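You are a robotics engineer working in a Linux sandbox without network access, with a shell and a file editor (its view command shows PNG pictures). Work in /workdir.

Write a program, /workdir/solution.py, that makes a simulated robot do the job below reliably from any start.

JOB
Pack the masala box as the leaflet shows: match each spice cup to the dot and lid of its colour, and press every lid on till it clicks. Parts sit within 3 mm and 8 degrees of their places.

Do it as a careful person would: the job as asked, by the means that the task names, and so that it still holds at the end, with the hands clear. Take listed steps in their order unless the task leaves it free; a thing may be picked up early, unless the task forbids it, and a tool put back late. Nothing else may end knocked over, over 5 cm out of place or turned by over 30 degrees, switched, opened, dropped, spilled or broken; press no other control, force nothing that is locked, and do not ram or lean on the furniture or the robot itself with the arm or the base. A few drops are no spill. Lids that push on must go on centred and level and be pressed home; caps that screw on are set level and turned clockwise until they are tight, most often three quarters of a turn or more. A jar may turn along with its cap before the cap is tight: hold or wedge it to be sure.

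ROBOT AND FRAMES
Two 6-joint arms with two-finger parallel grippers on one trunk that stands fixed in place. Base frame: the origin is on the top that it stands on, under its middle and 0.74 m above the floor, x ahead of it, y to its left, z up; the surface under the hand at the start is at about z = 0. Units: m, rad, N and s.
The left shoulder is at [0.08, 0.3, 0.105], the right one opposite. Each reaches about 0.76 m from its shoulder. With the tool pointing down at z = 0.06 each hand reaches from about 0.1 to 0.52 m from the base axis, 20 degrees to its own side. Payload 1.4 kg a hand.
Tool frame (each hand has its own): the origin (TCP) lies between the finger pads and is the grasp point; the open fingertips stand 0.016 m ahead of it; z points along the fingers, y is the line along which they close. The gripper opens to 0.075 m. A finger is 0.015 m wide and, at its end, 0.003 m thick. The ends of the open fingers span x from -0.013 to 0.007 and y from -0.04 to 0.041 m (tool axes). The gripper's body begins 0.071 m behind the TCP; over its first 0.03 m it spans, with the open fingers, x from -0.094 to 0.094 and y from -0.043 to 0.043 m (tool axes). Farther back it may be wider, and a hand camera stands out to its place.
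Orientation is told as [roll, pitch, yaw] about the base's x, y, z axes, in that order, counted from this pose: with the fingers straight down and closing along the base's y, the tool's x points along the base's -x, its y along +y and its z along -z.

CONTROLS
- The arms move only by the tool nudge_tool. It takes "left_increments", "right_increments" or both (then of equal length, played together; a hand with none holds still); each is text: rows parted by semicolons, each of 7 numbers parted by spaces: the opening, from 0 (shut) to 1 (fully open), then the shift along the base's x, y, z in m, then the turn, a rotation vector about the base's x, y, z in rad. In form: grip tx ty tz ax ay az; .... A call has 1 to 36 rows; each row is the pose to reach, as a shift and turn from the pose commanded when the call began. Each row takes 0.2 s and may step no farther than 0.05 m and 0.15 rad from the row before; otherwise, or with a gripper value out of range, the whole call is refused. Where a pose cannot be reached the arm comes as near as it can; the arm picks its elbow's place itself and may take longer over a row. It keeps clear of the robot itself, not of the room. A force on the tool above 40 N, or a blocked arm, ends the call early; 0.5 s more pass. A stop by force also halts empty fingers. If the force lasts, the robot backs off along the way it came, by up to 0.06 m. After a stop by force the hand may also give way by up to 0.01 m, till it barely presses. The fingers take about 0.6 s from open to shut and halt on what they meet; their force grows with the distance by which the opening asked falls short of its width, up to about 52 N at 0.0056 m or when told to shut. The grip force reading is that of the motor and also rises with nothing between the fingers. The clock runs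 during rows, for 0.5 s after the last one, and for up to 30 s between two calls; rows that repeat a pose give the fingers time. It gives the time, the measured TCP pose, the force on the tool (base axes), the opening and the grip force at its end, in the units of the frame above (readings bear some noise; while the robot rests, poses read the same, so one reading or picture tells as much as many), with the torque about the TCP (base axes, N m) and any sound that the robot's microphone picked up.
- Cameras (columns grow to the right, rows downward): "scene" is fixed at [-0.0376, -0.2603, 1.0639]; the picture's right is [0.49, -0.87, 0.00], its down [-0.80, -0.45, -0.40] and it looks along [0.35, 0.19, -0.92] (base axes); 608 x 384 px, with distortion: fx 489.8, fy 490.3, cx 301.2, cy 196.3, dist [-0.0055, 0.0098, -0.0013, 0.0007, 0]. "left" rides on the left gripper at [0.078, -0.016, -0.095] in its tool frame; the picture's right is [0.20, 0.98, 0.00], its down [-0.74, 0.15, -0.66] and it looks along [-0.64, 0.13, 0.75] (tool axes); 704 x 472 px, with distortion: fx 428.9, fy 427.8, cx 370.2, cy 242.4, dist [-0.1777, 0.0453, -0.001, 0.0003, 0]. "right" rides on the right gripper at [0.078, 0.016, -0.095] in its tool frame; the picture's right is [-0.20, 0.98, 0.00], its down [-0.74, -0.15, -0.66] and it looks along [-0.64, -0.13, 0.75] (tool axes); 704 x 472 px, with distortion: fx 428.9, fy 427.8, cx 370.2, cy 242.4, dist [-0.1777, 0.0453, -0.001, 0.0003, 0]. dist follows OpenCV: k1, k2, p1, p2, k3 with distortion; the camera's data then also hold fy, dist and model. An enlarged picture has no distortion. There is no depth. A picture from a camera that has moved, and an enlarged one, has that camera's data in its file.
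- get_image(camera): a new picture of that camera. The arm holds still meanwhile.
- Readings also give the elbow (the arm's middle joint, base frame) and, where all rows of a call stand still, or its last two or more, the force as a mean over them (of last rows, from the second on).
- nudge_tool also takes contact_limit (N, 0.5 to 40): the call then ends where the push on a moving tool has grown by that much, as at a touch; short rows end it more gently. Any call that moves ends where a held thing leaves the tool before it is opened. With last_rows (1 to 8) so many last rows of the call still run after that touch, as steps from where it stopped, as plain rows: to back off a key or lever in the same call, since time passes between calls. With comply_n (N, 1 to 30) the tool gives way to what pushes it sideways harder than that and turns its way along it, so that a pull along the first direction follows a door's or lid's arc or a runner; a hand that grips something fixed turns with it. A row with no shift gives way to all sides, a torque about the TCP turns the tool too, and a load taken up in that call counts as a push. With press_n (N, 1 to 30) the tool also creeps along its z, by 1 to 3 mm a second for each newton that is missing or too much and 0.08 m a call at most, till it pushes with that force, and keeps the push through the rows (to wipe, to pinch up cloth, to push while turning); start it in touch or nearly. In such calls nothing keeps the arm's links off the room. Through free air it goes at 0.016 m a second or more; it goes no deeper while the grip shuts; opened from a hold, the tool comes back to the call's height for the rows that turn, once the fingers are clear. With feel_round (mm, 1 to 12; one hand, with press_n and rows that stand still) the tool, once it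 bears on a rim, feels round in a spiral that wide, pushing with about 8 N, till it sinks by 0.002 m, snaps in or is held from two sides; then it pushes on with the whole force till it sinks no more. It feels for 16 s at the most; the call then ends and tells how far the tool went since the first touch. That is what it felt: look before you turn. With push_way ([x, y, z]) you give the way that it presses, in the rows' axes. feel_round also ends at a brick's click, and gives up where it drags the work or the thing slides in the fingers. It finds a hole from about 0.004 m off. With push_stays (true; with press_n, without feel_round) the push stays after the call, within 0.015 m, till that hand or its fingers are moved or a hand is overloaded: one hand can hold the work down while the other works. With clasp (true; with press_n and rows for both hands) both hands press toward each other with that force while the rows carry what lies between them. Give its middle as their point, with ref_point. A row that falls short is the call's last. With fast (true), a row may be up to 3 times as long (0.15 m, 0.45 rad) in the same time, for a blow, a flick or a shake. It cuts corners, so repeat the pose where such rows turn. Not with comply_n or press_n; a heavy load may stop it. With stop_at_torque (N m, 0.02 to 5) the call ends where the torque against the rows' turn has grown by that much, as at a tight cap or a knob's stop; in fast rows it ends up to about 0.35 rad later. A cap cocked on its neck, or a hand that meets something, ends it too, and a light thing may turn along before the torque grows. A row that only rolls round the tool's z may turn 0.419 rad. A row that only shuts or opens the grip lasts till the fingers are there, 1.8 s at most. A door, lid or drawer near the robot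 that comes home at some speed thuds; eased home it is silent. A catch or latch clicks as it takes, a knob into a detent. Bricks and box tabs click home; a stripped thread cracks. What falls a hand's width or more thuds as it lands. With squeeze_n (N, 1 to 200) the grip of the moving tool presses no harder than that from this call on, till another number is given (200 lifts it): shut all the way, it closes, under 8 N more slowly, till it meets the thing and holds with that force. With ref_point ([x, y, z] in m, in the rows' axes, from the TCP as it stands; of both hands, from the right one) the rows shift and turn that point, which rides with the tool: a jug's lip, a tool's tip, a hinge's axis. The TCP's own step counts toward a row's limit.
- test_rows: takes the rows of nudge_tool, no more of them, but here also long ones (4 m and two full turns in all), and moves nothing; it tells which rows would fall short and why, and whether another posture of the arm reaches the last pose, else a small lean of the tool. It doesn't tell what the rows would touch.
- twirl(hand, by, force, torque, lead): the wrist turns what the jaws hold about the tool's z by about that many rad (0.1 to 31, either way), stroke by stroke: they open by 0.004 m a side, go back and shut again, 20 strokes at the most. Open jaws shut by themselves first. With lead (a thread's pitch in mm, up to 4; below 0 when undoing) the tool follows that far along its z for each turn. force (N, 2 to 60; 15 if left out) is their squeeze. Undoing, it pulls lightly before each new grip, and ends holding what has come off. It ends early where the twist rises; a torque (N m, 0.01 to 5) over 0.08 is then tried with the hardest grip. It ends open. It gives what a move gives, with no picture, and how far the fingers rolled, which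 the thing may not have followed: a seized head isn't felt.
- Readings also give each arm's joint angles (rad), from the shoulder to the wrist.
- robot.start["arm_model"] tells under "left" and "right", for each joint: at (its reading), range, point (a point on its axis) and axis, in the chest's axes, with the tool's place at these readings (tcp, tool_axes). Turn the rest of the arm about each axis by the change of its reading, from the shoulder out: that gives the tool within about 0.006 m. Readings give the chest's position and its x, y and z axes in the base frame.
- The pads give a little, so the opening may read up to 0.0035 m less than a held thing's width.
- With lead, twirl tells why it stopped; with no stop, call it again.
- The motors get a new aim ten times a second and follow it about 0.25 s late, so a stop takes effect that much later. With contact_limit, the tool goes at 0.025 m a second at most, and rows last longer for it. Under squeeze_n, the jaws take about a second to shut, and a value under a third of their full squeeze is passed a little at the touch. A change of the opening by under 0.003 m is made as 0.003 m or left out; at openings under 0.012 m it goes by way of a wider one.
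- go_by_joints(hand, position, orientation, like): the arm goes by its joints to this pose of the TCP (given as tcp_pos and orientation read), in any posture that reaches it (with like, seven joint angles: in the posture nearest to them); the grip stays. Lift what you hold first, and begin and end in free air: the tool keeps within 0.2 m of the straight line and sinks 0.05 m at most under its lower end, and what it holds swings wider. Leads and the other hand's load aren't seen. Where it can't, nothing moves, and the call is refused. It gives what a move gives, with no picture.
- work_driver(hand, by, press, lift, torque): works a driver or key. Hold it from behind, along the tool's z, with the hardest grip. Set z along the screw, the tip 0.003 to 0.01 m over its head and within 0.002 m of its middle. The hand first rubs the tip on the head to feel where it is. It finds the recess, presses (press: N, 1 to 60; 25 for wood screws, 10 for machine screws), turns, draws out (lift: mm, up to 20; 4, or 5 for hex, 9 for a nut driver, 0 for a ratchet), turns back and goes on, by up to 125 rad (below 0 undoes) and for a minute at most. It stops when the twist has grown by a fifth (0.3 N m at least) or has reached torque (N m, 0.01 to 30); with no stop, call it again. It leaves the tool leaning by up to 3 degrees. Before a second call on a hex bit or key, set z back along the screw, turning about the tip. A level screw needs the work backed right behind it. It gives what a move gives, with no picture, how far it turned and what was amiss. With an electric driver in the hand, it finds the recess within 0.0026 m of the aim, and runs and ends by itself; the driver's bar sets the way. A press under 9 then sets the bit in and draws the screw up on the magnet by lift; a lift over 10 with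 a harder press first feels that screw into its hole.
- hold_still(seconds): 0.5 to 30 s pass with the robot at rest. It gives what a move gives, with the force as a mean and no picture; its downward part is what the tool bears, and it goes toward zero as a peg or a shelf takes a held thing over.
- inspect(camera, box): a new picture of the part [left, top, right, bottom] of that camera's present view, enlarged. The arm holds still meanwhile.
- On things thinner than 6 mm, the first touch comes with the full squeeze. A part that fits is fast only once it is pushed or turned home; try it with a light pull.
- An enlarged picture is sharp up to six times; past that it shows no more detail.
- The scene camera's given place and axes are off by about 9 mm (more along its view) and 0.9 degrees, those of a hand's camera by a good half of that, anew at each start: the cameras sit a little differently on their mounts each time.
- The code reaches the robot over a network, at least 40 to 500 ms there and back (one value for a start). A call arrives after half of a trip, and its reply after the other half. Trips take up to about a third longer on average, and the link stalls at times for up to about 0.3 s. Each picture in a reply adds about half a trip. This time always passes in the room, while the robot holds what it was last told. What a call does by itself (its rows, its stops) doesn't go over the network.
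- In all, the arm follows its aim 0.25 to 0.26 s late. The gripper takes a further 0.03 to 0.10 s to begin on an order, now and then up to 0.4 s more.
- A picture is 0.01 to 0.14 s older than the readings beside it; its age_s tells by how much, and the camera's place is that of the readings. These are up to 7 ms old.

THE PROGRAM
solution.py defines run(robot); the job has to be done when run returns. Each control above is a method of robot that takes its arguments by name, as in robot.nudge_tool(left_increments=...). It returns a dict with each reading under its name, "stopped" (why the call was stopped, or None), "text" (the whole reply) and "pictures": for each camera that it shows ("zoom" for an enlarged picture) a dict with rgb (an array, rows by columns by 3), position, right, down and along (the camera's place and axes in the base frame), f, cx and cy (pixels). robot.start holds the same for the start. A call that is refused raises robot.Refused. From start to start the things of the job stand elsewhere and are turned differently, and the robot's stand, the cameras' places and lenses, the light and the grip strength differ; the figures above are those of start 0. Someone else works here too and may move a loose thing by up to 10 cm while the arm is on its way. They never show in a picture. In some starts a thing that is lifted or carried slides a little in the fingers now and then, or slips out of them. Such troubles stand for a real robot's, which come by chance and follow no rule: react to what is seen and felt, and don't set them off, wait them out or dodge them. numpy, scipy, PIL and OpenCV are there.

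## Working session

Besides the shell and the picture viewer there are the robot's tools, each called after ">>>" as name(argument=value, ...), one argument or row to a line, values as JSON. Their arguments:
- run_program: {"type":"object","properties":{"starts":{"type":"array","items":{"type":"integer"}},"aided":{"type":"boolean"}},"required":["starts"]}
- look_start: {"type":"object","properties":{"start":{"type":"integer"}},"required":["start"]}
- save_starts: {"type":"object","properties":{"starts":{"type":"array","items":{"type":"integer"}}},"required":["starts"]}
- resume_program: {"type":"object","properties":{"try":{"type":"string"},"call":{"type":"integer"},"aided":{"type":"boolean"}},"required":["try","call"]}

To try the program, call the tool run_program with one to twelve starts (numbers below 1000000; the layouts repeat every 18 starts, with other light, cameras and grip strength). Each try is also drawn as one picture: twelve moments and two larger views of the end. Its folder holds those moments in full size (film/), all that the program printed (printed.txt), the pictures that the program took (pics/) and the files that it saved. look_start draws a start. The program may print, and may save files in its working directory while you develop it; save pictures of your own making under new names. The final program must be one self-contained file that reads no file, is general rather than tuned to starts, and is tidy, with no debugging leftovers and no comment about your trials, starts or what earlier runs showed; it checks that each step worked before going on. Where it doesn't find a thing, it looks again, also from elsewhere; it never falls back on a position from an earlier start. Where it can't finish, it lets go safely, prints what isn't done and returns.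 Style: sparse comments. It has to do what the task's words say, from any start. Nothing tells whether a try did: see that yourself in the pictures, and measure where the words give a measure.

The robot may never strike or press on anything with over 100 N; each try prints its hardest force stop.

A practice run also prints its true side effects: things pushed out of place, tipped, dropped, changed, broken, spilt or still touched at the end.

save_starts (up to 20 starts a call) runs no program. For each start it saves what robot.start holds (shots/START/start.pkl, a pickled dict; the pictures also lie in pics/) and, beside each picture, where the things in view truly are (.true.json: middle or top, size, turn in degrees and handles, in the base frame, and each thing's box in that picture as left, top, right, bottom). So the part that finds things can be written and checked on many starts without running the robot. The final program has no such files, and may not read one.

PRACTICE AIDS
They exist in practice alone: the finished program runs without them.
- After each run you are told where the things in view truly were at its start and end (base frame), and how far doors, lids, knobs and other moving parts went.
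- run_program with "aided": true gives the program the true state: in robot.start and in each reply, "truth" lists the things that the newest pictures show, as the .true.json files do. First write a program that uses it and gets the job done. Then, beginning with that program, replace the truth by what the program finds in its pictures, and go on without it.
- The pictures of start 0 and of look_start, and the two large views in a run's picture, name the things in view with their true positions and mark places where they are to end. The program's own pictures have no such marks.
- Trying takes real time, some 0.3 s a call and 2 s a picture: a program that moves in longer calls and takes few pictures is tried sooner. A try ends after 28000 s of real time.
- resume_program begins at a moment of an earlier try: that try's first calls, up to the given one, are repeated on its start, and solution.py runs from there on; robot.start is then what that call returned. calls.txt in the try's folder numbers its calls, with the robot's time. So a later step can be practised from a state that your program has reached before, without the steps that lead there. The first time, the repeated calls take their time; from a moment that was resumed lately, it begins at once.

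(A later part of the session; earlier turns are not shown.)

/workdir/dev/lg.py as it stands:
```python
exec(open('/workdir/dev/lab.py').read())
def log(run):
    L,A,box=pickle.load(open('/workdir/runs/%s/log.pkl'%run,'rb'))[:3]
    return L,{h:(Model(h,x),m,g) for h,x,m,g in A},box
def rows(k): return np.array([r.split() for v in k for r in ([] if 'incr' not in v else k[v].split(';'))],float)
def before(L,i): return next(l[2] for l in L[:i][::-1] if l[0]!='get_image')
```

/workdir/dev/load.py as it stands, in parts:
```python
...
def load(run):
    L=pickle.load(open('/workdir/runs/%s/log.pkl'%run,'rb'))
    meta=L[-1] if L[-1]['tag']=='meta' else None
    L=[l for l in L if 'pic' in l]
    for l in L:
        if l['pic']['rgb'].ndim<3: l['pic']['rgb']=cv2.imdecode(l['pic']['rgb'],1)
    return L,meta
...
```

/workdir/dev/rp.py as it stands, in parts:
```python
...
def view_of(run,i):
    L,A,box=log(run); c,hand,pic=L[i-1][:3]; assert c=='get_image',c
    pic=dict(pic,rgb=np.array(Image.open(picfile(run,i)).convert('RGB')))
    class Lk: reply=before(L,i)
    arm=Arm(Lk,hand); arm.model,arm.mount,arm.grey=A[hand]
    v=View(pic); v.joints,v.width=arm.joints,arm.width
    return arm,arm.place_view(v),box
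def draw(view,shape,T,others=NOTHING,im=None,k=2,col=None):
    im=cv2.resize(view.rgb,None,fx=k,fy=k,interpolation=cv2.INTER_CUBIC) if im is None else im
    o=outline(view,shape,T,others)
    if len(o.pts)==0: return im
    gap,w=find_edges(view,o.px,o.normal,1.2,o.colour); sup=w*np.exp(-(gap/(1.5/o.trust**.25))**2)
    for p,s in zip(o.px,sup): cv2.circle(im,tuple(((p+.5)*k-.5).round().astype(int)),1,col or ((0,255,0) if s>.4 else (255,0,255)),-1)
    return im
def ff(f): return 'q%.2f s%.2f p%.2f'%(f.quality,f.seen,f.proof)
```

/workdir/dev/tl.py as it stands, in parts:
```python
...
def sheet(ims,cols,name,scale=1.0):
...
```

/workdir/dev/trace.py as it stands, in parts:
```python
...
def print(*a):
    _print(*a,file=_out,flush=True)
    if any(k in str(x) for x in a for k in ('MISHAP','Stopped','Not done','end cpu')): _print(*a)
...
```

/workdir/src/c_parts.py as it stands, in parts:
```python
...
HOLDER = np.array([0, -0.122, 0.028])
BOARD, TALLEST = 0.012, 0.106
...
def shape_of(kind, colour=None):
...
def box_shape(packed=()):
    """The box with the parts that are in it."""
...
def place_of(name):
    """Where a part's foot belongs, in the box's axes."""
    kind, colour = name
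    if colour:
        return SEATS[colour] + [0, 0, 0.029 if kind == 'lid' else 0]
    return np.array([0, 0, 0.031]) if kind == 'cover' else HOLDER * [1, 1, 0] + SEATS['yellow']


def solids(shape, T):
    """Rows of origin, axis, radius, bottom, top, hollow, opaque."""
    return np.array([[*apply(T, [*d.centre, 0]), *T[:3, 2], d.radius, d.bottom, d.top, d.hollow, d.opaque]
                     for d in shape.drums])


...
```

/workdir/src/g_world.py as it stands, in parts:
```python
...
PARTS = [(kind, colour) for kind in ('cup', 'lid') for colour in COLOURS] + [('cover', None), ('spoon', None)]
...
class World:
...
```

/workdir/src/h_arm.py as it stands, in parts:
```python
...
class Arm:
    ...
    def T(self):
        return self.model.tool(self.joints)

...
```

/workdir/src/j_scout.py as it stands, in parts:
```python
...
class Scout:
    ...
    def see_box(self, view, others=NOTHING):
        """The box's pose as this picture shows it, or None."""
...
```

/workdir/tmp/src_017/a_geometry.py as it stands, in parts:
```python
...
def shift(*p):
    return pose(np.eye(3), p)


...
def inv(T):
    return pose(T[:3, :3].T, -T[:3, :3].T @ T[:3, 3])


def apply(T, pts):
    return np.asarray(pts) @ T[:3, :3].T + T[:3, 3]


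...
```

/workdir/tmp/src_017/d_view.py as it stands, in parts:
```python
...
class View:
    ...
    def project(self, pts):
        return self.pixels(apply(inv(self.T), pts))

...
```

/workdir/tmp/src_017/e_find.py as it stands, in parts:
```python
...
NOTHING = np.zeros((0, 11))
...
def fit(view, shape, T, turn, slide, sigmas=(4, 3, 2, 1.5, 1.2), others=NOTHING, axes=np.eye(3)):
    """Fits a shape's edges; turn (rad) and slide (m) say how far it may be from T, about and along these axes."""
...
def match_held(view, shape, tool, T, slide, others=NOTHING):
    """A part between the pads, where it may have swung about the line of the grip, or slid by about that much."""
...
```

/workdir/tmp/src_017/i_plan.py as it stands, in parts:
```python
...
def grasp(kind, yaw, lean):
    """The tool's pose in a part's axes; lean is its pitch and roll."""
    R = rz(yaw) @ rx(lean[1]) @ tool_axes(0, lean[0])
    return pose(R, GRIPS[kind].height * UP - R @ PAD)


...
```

```bash
cd /workdir; for s in 45 52; do echo == $s; sed -n "/PLAN ('spoon'/,\$p" runs/018_start$s/trace.txt | cut -c1-190; done
```

```text
== 45
 653.2 PLAN ('spoon', None) [ 217.4 -381.6   13.5] t1 0.4 right [12.  0.  0.] None
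 657.4 #369 observe ('spoon', None) ('q0.49 s0.82 p0.18', [217.7, -380.5, 12.1], 0)
 664.2 #373   settled [ 0.3  0.2 -0.1] [-2.6 -3.9  3.6]
 666.8 #374 {'squeeze_n': 20} None [] [ 0.2 -0.3 -0.1] w 23.8 16.5
 668.6 #376 load spoon q0.45 s0.75 p0.10 pt [-1.5 -0.4 -0. ] lean [12.4 -0.3] w 23.8
 673.4 #378 load spoon q0.51 s0.71 p0.13 pt [ 3.2  0.4 -6.1] lean [10.2  0.2] w 23.8
 673.4 box q0.40 s0.41 p0.73 4 [ 4.3 -0.7 -1.3 -0.2  1.7 -1.8]
 676.8 #380 load spoon q0.44 s0.71 p0.09 pt [ 3.1  0.4 -6. ] lean [10.   0.4] w 23.8
 676.8 box q0.40 s0.40 p0.94 2 [ 9.8 -3.   0.8  0.8  0.5 -1.7]
 683.3 #385   settled [-0.5  0.4 -0.1] [6.  2.  2.7]
 686.4 #386 {'contact_limit': 12} stopped in row 10 (right hand): the force on the tool changed by as much as was asked; the commanded pose now lies on the row's line, as far along as the to
 686.4   lowered, left 6.3
 689.7 #389 load spoon q0.53 s0.72 p0.16 pt [ 3.1  0.4 -6.1] lean [10.6  0.4] w 23.8
 689.7 box q0.41 s0.39 p0.76 4 [ 5.3 -0.2  2.2 -1.5  1.  -1.7]
 692.5 #391 load spoon q0.44 s0.72 p0.09 pt [ 3.1  0.3 -6.1] lean [10.6  0.4] w 23.8
 692.5 box q0.41 s0.41 p1.03 2 [ 9.4 -3.9  2.1  0.6 -0.2 -1.4]
 698.7 #396   settled [ 0.1 -0.7  0.3] [-0.5 -1.3 -2.8]
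 701.9 #397 {'contact_limit': 12} stopped in row 10 (right hand): the force on the tool changed by as much as was asked; the commanded pose now lies on the row's line, as far along as the to
 701.9   lowered, left 6.2
 705.2 #400 load spoon q0.53 s0.72 p0.16 pt [ 3.1  0.3 -6.1] lean [11.2 -0.1] w 23.8
 705.2 box q0.41 s0.39 p0.75 2 [ 6.2 -0.4 -1.  -0.4 -0.2 -2.1]
 707.7 #402 load spoon q0.42 s0.72 p0.08 pt [ 3.   0.3 -6.1] lean [10.9 -0.3] w 23.8
 707.7 box q0.40 s0.41 p0.96 2 [ 8.8 -4.3  1.1  0.2  0.1 -1.3]
 713.9 #407   settled [ 0.1 -0.8 -0. ] [ 0.4  0.2 -4.9]
 716.7 #408 {'contact_limit': 12} None [] [-1.1 -0.1  9.5] w 23.8 17.2
 716.7   lowered, left 4.9
 718.4 #409 MISHAP ('spoon', None) it does not go in
 718.4 #410 load spoon q0.41 s0.72 p0.08 pt [ 3.   0.3 -6.1] lean [11.4 -0.3] w 23.8
 723.5 #412 load spoon q0.50 s0.72 p0.13 pt [ 3.   0.3 -6.2] lean [12.1 -0.1] w 23.8
 726.2 #414 load spoon q0.50 s0.72 p0.13 pt [ 3.   0.3 -6.1] lean [11.9 -0.1] w 23.8
 730.5 #415 {'contact_limit': 12} stopped in row 11 (right hand): the force on the tool changed by as much as was asked; the commanded pose now lies on the row's line, as far along as the to
 730.5   lowered, left 4.5
 736.9 box q0.36 s0.89 p1.73 4 [ 0.7 -3.  -6.5  0.8 -2.1  0.1]
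 736.9 PLAN ('spoon', None) [ 217.9 -380.8   12.1] t0 3.4 right [12.  0.  0.] None
 741.0 #421 observe ('spoon', None) ('q0.48 s0.82 p0.17', [220.1, -379.5, 12.1], 0)
 746.1 #424   settled [-0.1  0.7 -0.7] [-0.8  0.4  2.2]
 748.7 #425 {'squeeze_n': 20} None [] [-0.2 -0.1  0. ] w 24.2 17.0
 750.5 #427 load spoon q0.45 s0.77 p0.10 pt [-0.7 -0.4 -0. ] lean [14.3  0.3] w 24.2
 755.4 #429 load spoon q0.50 s0.77 p0.14 pt [-0.7 -0.3 -0. ] lean [14.5  0.5] w 24.2
 755.4 box q0.39 s0.38 p0.70 2 [ 4.  -0.4  1.   0.2  0.7 -2. ]
 757.9 #431 load spoon q0.41 s0.77 p0.06 pt [-0.7 -0.3 -0. ] lean [14.3  0.7] w 24.2
 757.9 box q0.41 s0.41 p1.07 2 [ 7.4 -4.3  2.8  0.5 -0.2 -1.5]
 762.1 #434   settled [-0.7 -0.  -0.1] [-2.4  1.3 -0.6]
 764.9 #435 {'contact_limit': 12} None [] [ 0.1 -0.6  0.6] w 24.2 16.7
 764.9   lowered, left 1.5
 764.9 box q0.41 s0.46 p1.17 4 [ 8.1 -4.1  3.5 -1.2  1.5 -1.3]
 764.9 #436 load spoon q0.48 s0.61 p0.10 pt [-0.9 -0.6  0. ] lean [17.2  0.1] w 24.2
 764.9 #436 SITS ('spoon', None) q0.48 s0.61 p0.10 [-2.3  0.3  1. ] tilt [0.9 2.6 0.4]
 770.5 box q0.34 s0.42 p0.78 4 [-0.1 -2.3 -0.3 -2.  -0.8 -0.3]
 770.5 #440 SITS ('spoon', None) q0.47 s0.80 p0.16 [ 0.2  2.2 -0. ] tilt [1.  0.5 0.3]
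 774.2 end cpu 136 pics 110 calls 441 packed 16
== 52
 837.7 PLAN ('spoon', None) [ 264.4 -428.5   13. ] t1 0.4 right [12.  0.  0.] None
 841.9 #419 observe ('spoon', None) ('q0.58 s0.82 p0.30', [266.1, -429.0, 12.2], 0)
 847.6 #422   settled [-0.3 -0.2  0. ] [1.1 2.4 3.6]
 850.0 #423 {'squeeze_n': 20} None [] [ 0.  -0.3  0.5] w 23.6 19.4
 851.9 #425 load spoon q0.53 s0.74 p0.18 pt [-0.6 -0.7 -0. ] lean [14.4  0.2] w 23.6
 856.6 #427 load spoon q0.58 s0.70 p0.18 pt [ 4.3  0.2 -6. ] lean [10.   0.4] w 23.6
 856.6 box q0.42 s0.41 p1.07 2 [ 0.9 -0.3 -2.4 -0.9  0.7 -2.3]
 860.0 #429 load spoon q0.44 s0.71 p0.09 pt [ 4.4  0.4 -6. ] lean [10.   0.7] w 23.6
 860.0 box q0.41 s0.42 p1.11 2 [ 5.8 -2.2  3.4 -0.   0.  -1.6]
 866.9 #434   settled [0.7 0.5 1.4] [2.1 0.3 1.6]
 870.1 #435 {'contact_limit': 12} stopped in row 10 (right hand): the force on the tool changed by as much as was asked; the commanded pose now lies on the row's line, as far along as the to
 870.1   lowered, left 5.6
 873.6 #438 load spoon q0.58 s0.71 p0.19 pt [ 4.4  0.4 -6.2] lean [11.8  0.2] w 23.6
 873.6 box q0.42 s0.40 p0.99 4 [ 3.   0.6  1.1 -0.6  1.6 -2.5]
 876.5 #440 load spoon q0.44 s0.71 p0.10 pt [ 4.4  0.4 -6.2] lean [11.7  0.4] w 23.6
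 876.5 box q0.41 s0.42 p1.15 2 [ 5.6 -3.5  3.1 -0.   0.  -1. ]
 883.6 #445   settled [ 1.1 -0.6  0.7] [-1.9 -5.1 -1.3]
 885.5 #446 {'contact_limit': 12} stopped in row 5 (right hand): the force on the tool changed by as much as was asked; the commanded pose now lies on the row's line, as far along as the too
 885.5   lowered, left 27.6
 888.7 #449 load spoon q0.53 s0.75 p0.19 pt [ 3.   0.1 -7. ] lean [25.   3.4] w 23.6
 888.7 box q0.42 s0.40 p1.04 1 [ 3.2  0.3 -3.4 -0.1 -0.2 -1.5]
 891.4 #451 load spoon q0.58 s0.75 p0.24 pt [ 3.1  0.2 -7. ] lean [25.1  3.6] w 23.6
 891.4 box q0.41 s0.28 p0.89 4 [-3.5  3.  -9.8 -3.  -1.4 -0.6]
 894.4 #453 load spoon q0.52 s0.75 p0.18 pt [ 3.1  0.2 -7. ] lean [25.1  3.7] w 23.6
 894.4 box q0.41 s0.39 p1.11 4 [ 4.  -2.3 11.2  3.3  1.  -1.6]
 896.8 #455 load spoon q0.56 s0.75 p0.21 pt [ 3.1  0.2 -7. ] lean [25.1  3.7] w 23.6
 896.8 box q0.42 s0.37 p1.08 4 [ 4.2  0.2 -1.2 -0.1 -1.7 -2.7]
 900.0 #457   settled [-0.1 -0.2  0.1] [ 0.9 -0.6 -5.9]
 903.0 #458 {'contact_limit': 12} stopped in row 10 (right hand): the force on the tool changed by as much as was asked; the commanded pose now lies on the row's line, as far along as the to
 903.0   lowered, left 9.0
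 904.7 #459 MISHAP ('spoon', None) it does not go in
 904.7 #460 load spoon q0.54 s0.78 p0.20 pt [ 3.   0.3 -7.2] lean [28.6  4. ] w 23.6
 909.3 #462 load spoon q0.56 s0.77 p0.22 pt [ 3.   0.3 -7.2] lean [28.7  4.1] w 23.6
 911.9 #464 load spoon q0.55 s0.78 p0.22 pt [ 3.   0.3 -7.2] lean [28.7  4.1] w 23.6
 915.6 #465 {'contact_limit': 12} None [] [-2.1 -0.5  8.1] w 23.6 20.0
 915.6   lowered, left 2.2
 922.4 box q0.38 s0.91 p2.25 2 [ 1.2 -4.2  0.7  0.4 -0.4 -0.1]
 922.4 PLAN ('spoon', None) [ 266.6 -428.6   12.2] t0 2.6 right [22. 24.  0.] None
 927.0 #471 observe ('spoon', None) None
 927.0 #471 MISHAP ('spoon', None) it is not where it was
 931.4 box q0.38 s0.91 p2.40 2 [ 0.1 -6.2 -0.1  0.8  0.5  0.9]
 936.9 #475 observe ('spoon', None) ('q0.37 s0.80 p0.05', [271.1, -430.5, 12.0], 0)
 936.9 PLAN ('spoon', None) [ 271.1 -430.5   12. ] t0 3.4 right [12.  0.  0.] None
 940.1 #477 observe ('spoon', None) ('q0.47 s0.82 p0.17', [271.1, -430.3, 12.3], 0)
 944.5 #479   settled [-0.   0.3  0.7] [3.9 0.6 7.2]
 947.2 #480 {'squeeze_n': 20} None [] [ 0.3 -0.1 -0.3] w 23.6 18.1
 949.1 #482 load spoon q0.52 s0.75 p0.16 pt [-0.4 -0.4 -0. ] lean [17.3 -0.8] w 23.6
 953.5 #484 load spoon q0.52 s0.75 p0.16 pt [-0.3 -0.5 -0. ] lean [17.3 -1. ] w 23.6
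 953.5 box q0.40 s0.37 p0.97 2 [ 0.7  0.3 -3.6 -0.4  0.3 -2.2]
 956.4 #486 load spoon q0.46 s0.75 p0.11 pt [-0.3 -0.4 -0. ] lean [17.2 -0.8] w 23.6
 956.4 box q0.41 s0.42 p1.16 2 [ 3.6 -4.1  4.1 -0.4  0.3 -1.9]
 960.0 #488   settled [ 0.3 -0.4 -0.1] [-1.3  3.4 -0.8]
 962.9 #489 {'contact_limit': 12} None [] [3.1 1.4 4.4] w 23.6 19.0
 962.9   lowered, left 1.2
 962.9 box q0.40 s0.47 p1.11 2 [ 1.9 -4.1 -0.1 -0.6  0.7 -2. ]
 962.9 #490 load spoon q0.51 s0.57 p0.11 pt [-0.6 -0.6  0. ] lean [21.4 -1.6] w 23.6
 962.9 #490 SITS ('spoon', None) q0.51 s0.57 p0.11 [-2.5  0.   0.9] tilt [0.8 3.8 0. ]
 968.3 box q0.39 s0.43 p1.32 4 [-3.8 -1.9 -0.3 -1.8  0.  -0.6]
 968.3 #494 SITS ('spoon', None) q0.48 s0.80 p0.18 [ 0.6  2.  -0. ] tilt [-2.4  1.6  0.3]
 972.3 end cpu 166 pics 126 calls 495 packed 16
```

```bash
cd /workdir; grep -B8 -A14 "slipped" runs/018_start43/trace.txt | cut -c1-230; grep -B6 -A10 "slipped" runs/018_start49/trace.txt | cut -c1-230; head -24 runs/018_start52/trace.txt | cut -c1-150
```

```text
 379.5 box q0.51 s0.29 p0.85 1 [-2.4  0.5 -1.5 -0.2 -0.6 -0.6]
 379.5 #157 SITS ('cup', 'white') q0.53 s0.91 p0.37 [-0.6 -0.3  0.7] tilt [0.3 0.  0. ]
 382.8 PLAN ('cup', 'black') [521.4 249.2   9.9] t19 2.1 left [ 32.   0. -34.] None
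 391.1 #161 observe ('cup', 'black') ('q0.61 s0.90 p0.48', [521.3, 248.8, 9.1], 21)
 400.9 #166   settled [ 0.3 -1.   0.1] [-3.8  2.6 -1. ]
 403.2 #167 {'squeeze_n': 25} None [] [3.1 0.4 0.6] w 51.2 24.3
 405.1 #169 load cup q0.63 s0.73 p0.33 pt [ 1.4 -0.1 -1.7] lean [34.7 -0.4] w 51.2
 407.6 #170 {} stopped in row 5 (left hand): the held thing left the tool; the commanded pose is now the measured one [] [3.3 0.8 1. ] w 41.9 0.1
 407.6 #170 MISHAP ('cup', 'black') it slipped out of the fingers
 412.8 box q0.59 s0.95 p3.54 3 [6.6 1.3 8.  1.1 4.1 0.7]
 418.8 #175 observe ('cup', 'black') ('q0.61 s0.99 p0.52', [518.0, 246.1, 11.5], 20)
 418.8 PLAN ('cup', 'black') [518.  246.1  11.5] t20 2.0 left [ 32.   0. -10.] None
 423.2 #177 observe ('cup', 'black') ('q0.60 s0.95 p0.50', [516.4, 248.7, 9.4], 20)
 432.5 #182   settled [ 0.9 -0.4 -0. ] [ 2.8 -4.4 -1.1]
 434.7 #183 {'squeeze_n': 25} None [] [1.1 1.1 1.9] w 51.2 23.5
 436.4 #185 load cup q0.64 s0.76 p0.40 pt [ 1.5  0.1 -1.2] lean [32.9 -0.5] w 51.2
 441.9 #187 load cup q0.65 s0.78 p0.49 pt [ 2.1  0.1 -1.3] lean [32.1 -0.3] w 51.2
 441.9 box q0.58 s0.50 p1.73 1 [ 0.5  6.5 -4.6  0.1 -0.1  1. ]
 444.4 #189 load cup q0.60 s0.78 p0.43 pt [ 1.9  0.1 -1.1] lean [32.  -0.3] w 51.2
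 444.4 box q0.61 s0.48 p1.82 3 [-0.   3.6 -0.3 -1.9 -1.4  1.2]
 452.7 #194   settled [-0.3  0.3  0.3] [-2.  -2.8 -1.3]
 454.6 #195 {'contact_limit': 12} None [] [-0.4 -1.  -0.3] w 51.2 23.9
 454.6   lowered, left 3.0
 215.7 PLAN ('cup', 'green') [501.4  91.5  12.1] t1 3.1 left [ 20.   0. -25.] [354.8  62.   12. ]
 225.9 #77 observe ('cup', 'green') ('q0.67 s1.00 p0.69', [501.9, 92.6, 11.1], 0)
 232.9 #80   settled [0.  0.1 0.5] [3.2 0.6 4.6]
 235.0 #81 {'squeeze_n': 25} None [] [ 2.7 -0.6  1.5] w 50.9 21.6
 236.4 #83 load cup q0.69 s0.80 p0.53 pt [ 0.6  0.1 -2.3] lean [20.1  0. ] w 50.9
 239.5 #84 {} stopped in row 4 (left hand): the held thing left the tool; the commanded pose is now the measured one [] [ 0.8 -0.7  0.2] w 19.8 0.1
 239.5 #84 MISHAP ('cup', 'green') it slipped out of the fingers
 249.6 box q0.64 s0.95 p3.65 1 [ 5.3 -2.8  3.9 -0.4  0.1  0.1]
 253.2 #91 observe ('cup', 'green') ('q0.65 s1.00 p0.66', [500.1, 91.5, 10.0], 1)
 253.2 PLAN ('cup', 'green') [500.1  91.5  10. ] t1 3.3 right [32.  0. 42.] None
 257.8 #93 observe ('cup', 'green') ('q0.61 s1.00 p0.60', [498.7, 90.7, 12.9], 2)
 265.0 #97   settled [-0.2  0.4 -0.4] [-2.2  1.3 -1.5]
 267.2 #98 {'squeeze_n': 25} None [] [4.8 4.8 0.9] w 51.0 22.0
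 268.6 #100 load cup q0.74 s0.73 p0.49 pt [-0.  -0.1 -5. ] lean [32.  -0.5] w 51.0
 273.2 #102 load cup q0.68 s0.72 p0.41 pt [-0.2 -0.1 -4.7] lean [32.  -0.5] w 51.0
 273.2 box q0.65 s0.29 p0.97 3 [ 1.8 -1.8 -4.4 -1.1  1.4 -0.8]
 275.2 #104 load cup q0.67 s0.72 p0.40 pt [-0.2 -0.1 -4.8] lean [32.  -0.4] w 51.0
  10.7 calibrate 3 [432.6 -66.6  12. ] 0.4 1.1
  25.0 calibrate 6 [427.4 -68.4  12. ] 0.1 1.2
  89.0 calibrate 6 [427.4 -68.4  12. ] 0.2 1.2
  89.0 calibrate 7 [427.1 -68.5  12. ] -0.1 1.4
 126.9 #34 observe ('cover', None) None
 138.7 #37 observe ('cover', None) None
 153.2 #40 observe ('cover', None) None
 161.5 #42 observe ('cover', None) None
 177.9 #46 observe ('cover', None) None
 187.8 #49 observe ('cover', None) None
 196.3 #51 observe ('cover', None) ('q0.57 s0.60 p1.70', [456.7, -412.9, 12.3], 6)
 196.3 surveyed; missing [] cpu 116
 196.3 PLAN ('cup', 'yellow') [492.4  99.4   8.9] t0 0.8 left [ 26.   0. -25.] None
 205.7 #54 observe ('cup', 'yellow') ('q0.74 s0.96 p0.82', [490.2, 101.8, 10.4], 1)
 215.9 #59   settled [ 0.4 -0.1 -1.2] [-2.6 -1.1  0.9]
 218.0 #60 {'squeeze_n': 25} None [] [-1.2 -0.1 -1.2] w 51.0 23.8
 219.6 #62 load cup q0.70 s0.78 p0.55 pt [-0.4  0.1 -1. ] lean [26. -0.] w 51.0
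 223.6 #64 load cup q0.77 s0.78 p0.63 pt [-0.4  0.1 -1.1] lean [26.3  0.1] w 51.0
 223.6 box q0.58 s0.39 p1.01 1 [ 2.8  1.2  1.7  0.3  0.6 -0.4]
 225.8 #66 load cup q0.76 s0.79 p0.61 pt [-0.5  0.1 -1. ] lean [26.2  0.1] w 51.0
 225.8 box q0.61 s0.45 p1.24 1 [-0.2  0.7  1.7  0.6  0.   1.1]
 233.2 #71   settled [ 1.  -0.9 -0.8] [-5.6 -2.7  1.2]
 234.7 #72 {'contact_limit': 12} None [] [ 2.7 -2.6 -0.5] w 51.0 23.9
 234.7   lowered, left 0.7
```

```bash
cd /workdir; cat > tmp/a.py <<'E'
exec(open('/workdir/dev/rp.py').read())
ims=[]
for run,ids in (('018_start45',(431,436,440)),('018_start52',(486,490,494))):
    LL=log(run); ST={s[1]:s for s in pickle.load(open('/workdir/runs/%s/log.pkl'%run,'rb'))[3]}
    for i in ids:
        arm,v,_=view_of(run,i); _,_,box,packed,loose,others=ST[i]
        class W: pass
        sc=Scout.__new__(Scout); sc.world=World(box); sc.world.packed=packed
        B=sc.see_box(v,others); k=4
        im=draw(v,box_shape(packed),B,others,k=k)
        if i!=ids[2]:
            f=match_held(v,shape_of('spoon'),arm.T,arm.T@inv(grasp('spoon',0,[.27,0])),.00005,solids(shape_of('box'),B) if i==ids[1] else NOTHING)
        else: f=fit(v,shape_of('spoon'),B@shift(*place_of(PARTS[-1])),(.1,.1,.02),(.005,.005,.0003),(6,4,3,2,1.5,1.2),solids(shape_of('box'),B))
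        im=draw(v,shape_of('spoon'),f.T,im=im,k=k)
        print(run,i,ff(f),(inv(B@shift(*place_of(PARTS[-1])))@f.T)[:3,3]*1e3,(inv(arm.T)@f.T@[0,0,.078,1])[:3]*1e3)
        c=(v.project(apply(f.T,[0,0,.03]))*k).astype(int); x0,y0=max(c[0]-260,0),max(c[1]-380,0)
        ims.append(im[y0:y0+800,x0:x0+520])
sheet(ims,3,'s',0.9)
E
python tmp/a.py
```

```text
018_start45 431 q0.41 s0.77 p0.07 [-1.8  -0.55 32.83] [-0.79 -0.34 10.  ]
018_start45 436 q0.49 s0.60 p0.10 [-3.61  0.92  1.03] [-0.9 -0.6 10. ]
018_start45 440 q0.48 s0.80 p0.17 [-1.18  1.73 -0.  ] [ 5.53  0.38 64.03]
018_start52 486 q0.45 s0.76 p0.10 [-1.82 -0.41 32.56] [-0.37 -0.36 10.  ]
018_start52 490 q0.51 s0.58 p0.11 [-4.08  0.16  0.93] [-0.6  -0.55 10.  ]
018_start52 494 q0.49 s0.80 p0.18 [-1.42  0.15  0.01] [ 4.33  4.9  63.15]
```

View /workdir/tmp/s.png

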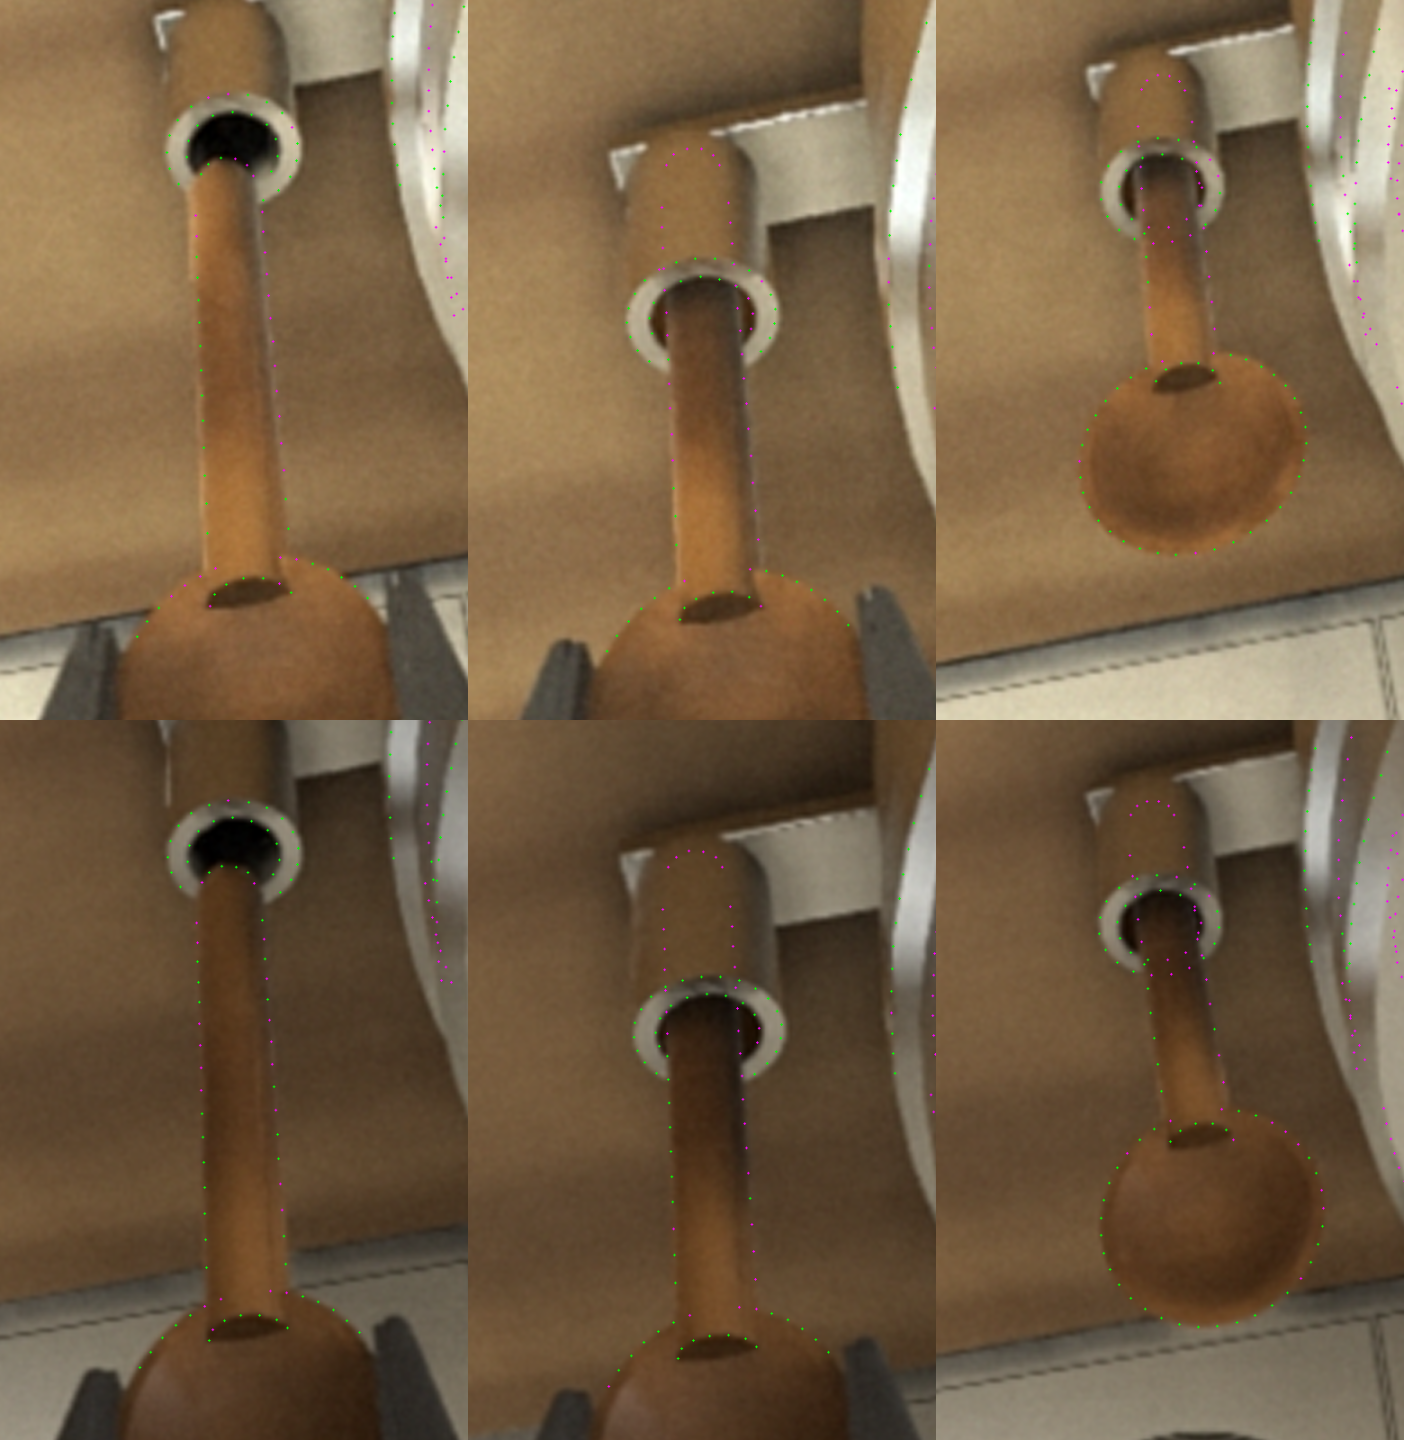

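```bash
cd /workdir; grep -h -A8 -E '"(masala box|spice spoon|masala box lid)"' shots/1/pics/*scene.true.json | tr -d ' \n' | cut -c1-900; echo; python - <<'E'
import json,glob
for s in (0,1,4,9):
  for f in glob.glob('/workdir/shots/%d/pics/*.true.json'%s):
    T=json.load(open(f)); T=T['things'] if isinstance(T,dict) else T
    for t in T:
        if t['name'] in('masala box','spice spoon') and s<2: print(s,t)
E
cat > tmp/a.py <<'E'
exec(open('/workdir/dev/rp.py').read())
import re
# refit: holder offset, cover height, handle radius from hover / released pictures
rowsH=[]
for run in ['018_start%d'%s for s in (38,43,45,46,47,49,50,52)]:
    LL=log(run); log=(lambda r,LL=LL:LL); ST=[s for s in pickle.load(open('/workdir/runs/%s/log.pkl'%run,'rb'))[3] if ('cover',None) in s[3]]
    out=[]
    for _,i,box,packed,loose,others in ST:
        arm,v,_=view_of(run,i); sc=Scout.__new__(Scout); sc.world=World(box); sc.world.packed=packed
        B=sc.see_box(v,others)
        if B is None: continue
        H=B@shift(*HOLDER*[1,1,0])
        h=fit(v,shape_of('holder'),H,1e-4,(.003,.003,1e-5),(3,2,1.5,1.2),others)
        C=B@shift(0,0,.031); c=fit(v,shape_of('cover'),C,1e-4,(.003,.003,1e-5),(3,2,1.5,1.2),np.vstack([others]))
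        c2=fit(v,shape_of('cover'),C,1e-4,(.003,.003,.003),(3,2,1.5,1.2),np.vstack([others]))
        print(run[4:],i,'Bz %.1f'%((B[2,3]-BOARD)*1e3),'holder',(inv(H)@h.T)[:2,3]*1e3,ff(h),'cover',(inv(C)@c.T)[:2,3]*1e3,ff(c),(inv(C)@c2.T)[:3,3]*1e3)
    exec(open('/workdir/dev/lg.py').read().split('\n',1)[1])
E
python tmp/a.py
```

```text
{"time_s":0.0,"things":[{"name":"turmericcup","centre":[0.495,0.0,0.03],"size":[0.052,0.052,0.036],"yaw":-90.0,"tilt":0,"foot_top_z":[0.012,0.048],"box":[307,147,321,161]},{"name":"chillicup","centre":[0.4,0.221,0.03],"size":[0.052,0.052,0.036],"yaw":170.0,"tilt":0,"foot_top_z":[0.012,0.048],"box":[256,121,270,137]},{"name":"fennelcup","centre":[0.495,0.09,0.03],"size":[0.052,0.052,0.036],"yaw":-90.0,"tilt":0,"foot_top_z":[0.012,0.048],"box":[295,132,308,148]},{"name":"saltcup","centre":[0.42,0.007,0.03],"size":[0.052,0.052,0.036],"yaw":30.0,"tilt":0,"foot_top_z":[0.012,0.048],"box":[290,154,304,166]},{"name":"mustardcup","centre":[0.539,0.228,0.03],"size":[0.052,0.052,0.036],"yaw":103.0,"tilt":0,"foot_top_z":[0.012,0.048],"box":[286,106,299,121]},{"name":"cumincup","centre":[0.305,0.0,0.03],"size":[0.052,0.052,0.036],"yaw":-90.0,"tilt":0,"foot_top_z":[0.012,0.048],"box":[264,168,276,184

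0 {'name': 'spice spoon', 'centre': [0.271, -0.43, 0.059], 'size': [0.025, 0.009, 0.094], 'yaw': -90.0, 'tilt': 0, 'foot_top_z': [0.012, 0.106], 'box': [434, 303, 451, 315]}
0 {'name': 'spice spoon', 'centre': [0.271, -0.43, 0.059], 'size': [0.025, 0.009, 0.094], 'yaw': -90.0, 'tilt': 0, 'foot_top_z': [0.012, 0.106]}
0 {'name': 'spice spoon', 'centre': [0.271, -0.43, 0.059], 'size': [0.025, 0.009, 0.094], 'yaw': -90.0, 'tilt': 0, 'foot_top_z': [0.012, 0.106]}
1 {'name': 'spice spoon', 'centre': [0.271, -0.53, 0.059], 'size': [0.025, 0.009, 0.094], 'yaw': -90.0, 'tilt': 0, 'foot_top_z': [0.012, 0.106], 'box': [346, 282, 351, 295]}
1 {'name': 'masala box', 'centre': [0.43, -0.184, 0.032], 'size': [0.229, 0.2, 0.04], 'yaw': -90.0, 'tilt': 0, 'foot_top_z': [0.012, 0.052], 'box': [300, 173, 348, 222]}
1 {'name': 'spice spoon', 'centre': [0.271, -0.53, 0.059], 'size': [0.025, 0.009, 0.094], 'yaw': -90.0, 'tilt': 0, 'foot_top_z': [0.012, 0.106]}
1 {'name': 'masala box', 'centre': [0.43, -0.184, 0.032], 'size': [0.229, 0.2, 0.04], 'yaw': -90.0, 'tilt': 0, 'foot_top_z': [0.012, 0.052], 'box': [376, -36, 755, 291]}
1 {'name': 'spice spoon', 'centre': [0.271, -0.53, 0.059], 'size': [0.025, 0.009, 0.094], 'yaw': -90.0, 'tilt': 0, 'foot_top_z': [0.012, 0.106]}
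1 {'name': 'masala box', 'centre': [0.43, -0.184, 0.032], 'size': [0.229, 0.2, 0.04], 'yaw': -90.0, 'tilt': 0, 'foot_top_z': [0.012, 0.052]}
start38 434 Bz -1.6 holder [0.03 0.22] q0.79 s0.87 p0.26 cover [-0.01 -0.43] q0.36 s0.37 p0.17 [-1.69 -0.72  2.15]
start38 436 Bz -1.5 holder [-0.2   0.48] q0.71 s0.73 p0.18 cover [ 0.38 -0.12] q0.44 s0.35 p0.41 [-1.6  -0.35  2.05]
start38 442 Bz -1.7 holder [-0.11  0.29] q0.67 s0.70 p0.17 cover [ 0.36 -0.14] q0.49 s0.34 p0.52 [ 0.54 -0.12 -0.17]
start38 446 Bz -1.4 holder [-0.07  0.3 ] q0.55 s1.00 p0.15 cover [ 0.41 -0.13] q0.36 s0.33 p0.20 [-1.44 -0.41  2.02]
start43 463 Bz -2.0 holder [-0.1  0.1] q0.80 s0.71 p0.22 cover [-0.39 -0.84] q0.38 s0.36 p0.20 [-1.13 -0.99  1.07]
start43 465 Bz -2.0 holder [-0.1   0.12] q0.73 s0.77 p0.21 cover [-0.45 -0.77] q0.43 s0.33 p0.36 [ 0.32 -0.66 -0.79]
start43 472 Bz -1.9 holder [-0.08  0.14] q0.67 s0.62 p0.15 cover [-0.21 -0.6 ] q0.47 s0.33 p0.43 [ 0.9  -0.41 -1.08]
start43 476 Bz -1.2 holder [-0.19  0.16] q0.56 s1.00 p0.16 cover [-0.49 -0.73] q0.45 s0.30 p0.36 [-0.44 -0.72 -0.06]
start45 378 Bz -1.8 holder [0.02 0.2 ] q0.80 s1.00 p0.31 cover [-0.57 -0.35] q0.32 s0.40 p0.14 [-1.61 -0.51  1.68]
start45 380 Bz -1.7 holder [-0.08  0.33] q0.66 s0.76 p0.17 cover [-0.19 -0.11] q0.39 s0.36 p0.36 [-0.57 -0.15  0.5 ]
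start45 389 Bz -1.7 holder [0.   0.18] q0.79 s1.00 p0.30 cover [-0.46 -0.42] q0.35 s0.39 p0.20 [-1.76 -0.64  1.81]
start45 391 Bz -1.4 holder [-0.05  0.33] q0.67 s0.70 p0.16 cover [-0.12 -0.1 ] q0.39 s0.37 p0.39 [-1.14 -0.21  1.26]
start45 400 Bz -2.1 holder [-0.01  0.17] q0.79 s1.00 p0.30 cover [-0.39 -0.33] q0.34 s0.39 p0.16 [-2.   -0.54  2.27]
start45 402 Bz -1.3 holder [-0.04  0.35] q0.68 s0.68 p0.16 cover [-0.1  -0.08] q0.40 s0.36 p0.37 [-2.24 -0.3   2.5 ]
start45 419 Bz 0.1 holder [0.43 1.13] q0.74 s1.00 p0.26 cover [-0.35  0.08] q0.51 s0.82 p1.68 [-0.36  0.08  0.02]
start45 429 Bz -2.0 holder [-0.03  0.2 ] q0.68 s0.87 p0.20 cover [-0.45 -0.34] q0.33 s0.39 p0.12 [-2.   -0.59  1.97]
start45 431 Bz -1.5 holder [-0.02  0.28] q0.70 s0.72 p0.18 cover [-0.09 -0.09] q0.38 s0.38 p0.35 [-2.15 -0.29  2.14]
start45 436 Bz -1.3 holder [0.02 0.23] q0.65 s0.71 p0.16 cover [ 0.15 -0.11] q0.42 s0.38 p0.52 [ 0.51 -0.07 -0.33]
start45 440 Bz -1.4 holder [-0.05  0.31] q0.56 s1.00 p0.16 cover [-0.54 -0.05] q0.31 s0.40 p0.23 [-2.02 -0.33  2.16]
start46 410 Bz -0.1 holder [0. 0.] q0.00 s0.00 p0.00 cover [-0.1  -0.13] q0.43 s0.36 p0.18 [-0.04 -0.11 -0.08]
start46 412 Bz 0.1 holder [-0.    0.04] q0.73 s0.77 p0.21 cover [-0.61 -1.05] q0.41 s0.35 p0.30 [-0.92 -1.1   0.31]
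start46 416 Bz -0.5 holder [-0.    0.03] q0.72 s0.73 p0.19 cover [-0.42 -1.15] q0.45 s0.36 p0.34 [ 0.73 -1.03 -0.81]
start46 420 Bz -0.2 holder [-0.02  0.08] q0.55 s1.00 p0.15 cover [-0.66 -0.95] q0.41 s0.37 p0.32 [-1.01 -1.05  0.54]
start47 407 Bz -0.9 holder [-0.1  0.3] q0.81 s0.63 p0.20 cover [-0.22 -0.45] q0.40 s0.37 p0.26 [-1.1  -0.56  1.08]
start47 409 Bz -0.4 holder [-0.3   0.47] q0.73 s0.72 p0.20 cover [-0.22 -0.14] q0.42 s0.35 p0.37 [-1.14 -0.22  1.14]
start47 416 Bz -0.9 holder [-0.02  0.32] q0.68 s0.76 p0.19 cover [ 0.15 -0.13] q0.42 s0.35 p0.40 [ 0.97 -0.1  -0.82]
start47 420 Bz -0.5 holder [-0.17  0.38] q0.58 s1.00 p0.17 cover [-0.29 -0.35] q0.39 s0.36 p0.30 [-1.5  -0.49  1.53]
start49 420 Bz -1.8 holder [-0.02  0.13] q0.74 s0.87 p0.23 cover [-0.34 -0.66] q0.36 s0.38 p0.21 [-1.49 -0.94  1.5 ]
start49 422 Bz -1.1 holder [-0.15  0.35] q0.73 s0.67 p0.18 cover [-0.1  -0.21] q0.40 s0.38 p0.46 [-1.04 -0.33  1.03]
start49 428 Bz -1.5 holder [-0.09  0.25] q0.65 s0.74 p0.16 cover [ 0.37 -0.22] q0.47 s0.36 p0.58 [ 1.22 -0.11 -0.82]
start49 432 Bz -1.3 holder [-0.04  0.24] q0.56 s1.00 p0.16 cover [-0.39 -0.45] q0.38 s0.36 p0.34 [-1.27 -0.61  1.22]
start50 421 Bz -0.7 holder [-0.05  0.07] q0.84 s1.00 p0.33 cover [-0.3 -0.8] q0.38 s0.40 p0.28 [-0.85 -0.9   0.84]
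start50 423 Bz -0.4 holder [-0.09  0.14] q0.80 s0.72 p0.23 cover [-0.31 -0.69] q0.45 s0.38 p0.48 [-0.81 -0.75  0.64]
start50 430 Bz -0.7 holder [-0.11  0.17] q0.72 s0.71 p0.19 cover [ 0.1  -0.48] q0.43 s0.37 p0.40 [ 1.44 -0.4  -1.27]
start50 434 Bz -0.6 holder [-0.09  0.17] q0.61 s1.00 p0.19 cover [-0.34 -0.76] q0.41 s0.36 p0.41 [-0.94 -0.83  0.85]
start52 427 Bz -2.3 holder [-0.01  0.18] q0.81 s1.00 p0.32 cover [-0.33 -0.39] q0.35 s0.41 p0.25 [-1.73 -0.54  1.67]
start52 429 Bz -1.6 holder [-0.03  0.25] q0.74 s0.76 p0.21 cover [-0.12 -0.19] q0.43 s0.37 p0.49 [ 0.27 -0.17 -0.41]
start52 438 Bz -2.5 holder [-0.01  0.15] q0.81 s1.00 p0.31 cover [-0.25 -0.39] q0.35 s0.39 p0.23 [-1.5  -0.55  1.56]
start52 440 Bz -1.0 holder [-0.03  0.33] q0.73 s0.73 p0.20 cover [-0.08 -0.15] q0.42 s0.37 p0.49 [ 0.24 -0.13 -0.33]
start52 449 Bz -1.5 holder [-0.02  0.15] q0.81 s1.00 p0.31 cover [-0.27 -0.44] q0.35 s0.40 p0.23 [-1.54 -0.6   1.57]
start52 451 Bz -0.6 holder [0. 0.] q0.00 s0.00 p0.00 cover [-0.04  0.01] q0.44 s0.36 p0.25 [ 0.05  0.05 -0.12]
start52 453 Bz -1.6 holder [-0.03  0.24] q0.78 s0.68 p0.21 cover [ 0.09 -0.15] q0.37 s0.38 p0.36 [ 0.98 -0.1  -0.67]
start52 455 Bz -2.7 holder [-0.05  0.16] q0.75 s0.79 p0.22 cover [ 0.1  -0.13] q0.35 s0.38 p0.27 [ 1.54 -0.04 -1.08]
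start52 469 Bz -0.1 holder [-0.09  0.91] q0.79 s1.00 p0.30 cover [-0.2   0.11] q0.52 s0.86 p1.90 [-0.35  0.08  0.39]
start52 473 Bz 0.9 holder [-0.04  1.23] q0.78 s1.00 p0.29 cover [-0.19  0.1 ] q0.55 s0.86 p1.97 [-0.22  0.09  0.07]
start52 484 Bz -2.2 holder [-0.04  0.2 ] q0.82 s0.77 p0.24 cover [-0.39 -0.41] q0.34 s0.39 p0.22 [-1.86 -0.56  1.68]
start52 486 Bz -1.9 holder [-0.03  0.23] q0.75 s0.72 p0.20 cover [-0.04 -0.14] q0.39 s0.39 p0.44 [-1.91 -0.19  1.68]
start52 490 Bz -2.0 holder [0.04 0.23] q0.71 s0.76 p0.20 cover [ 0.24 -0.18] q0.42 s0.39 p0.51 [ 0.91 -0.15 -0.53]
start52 494 Bz -1.6 holder [-0.05  0.31] q0.58 s1.00 p0.17 cover [-0.26 -0.23] q0.36 s0.42 p0.49 [-1.96 -0.37  1.81]
```

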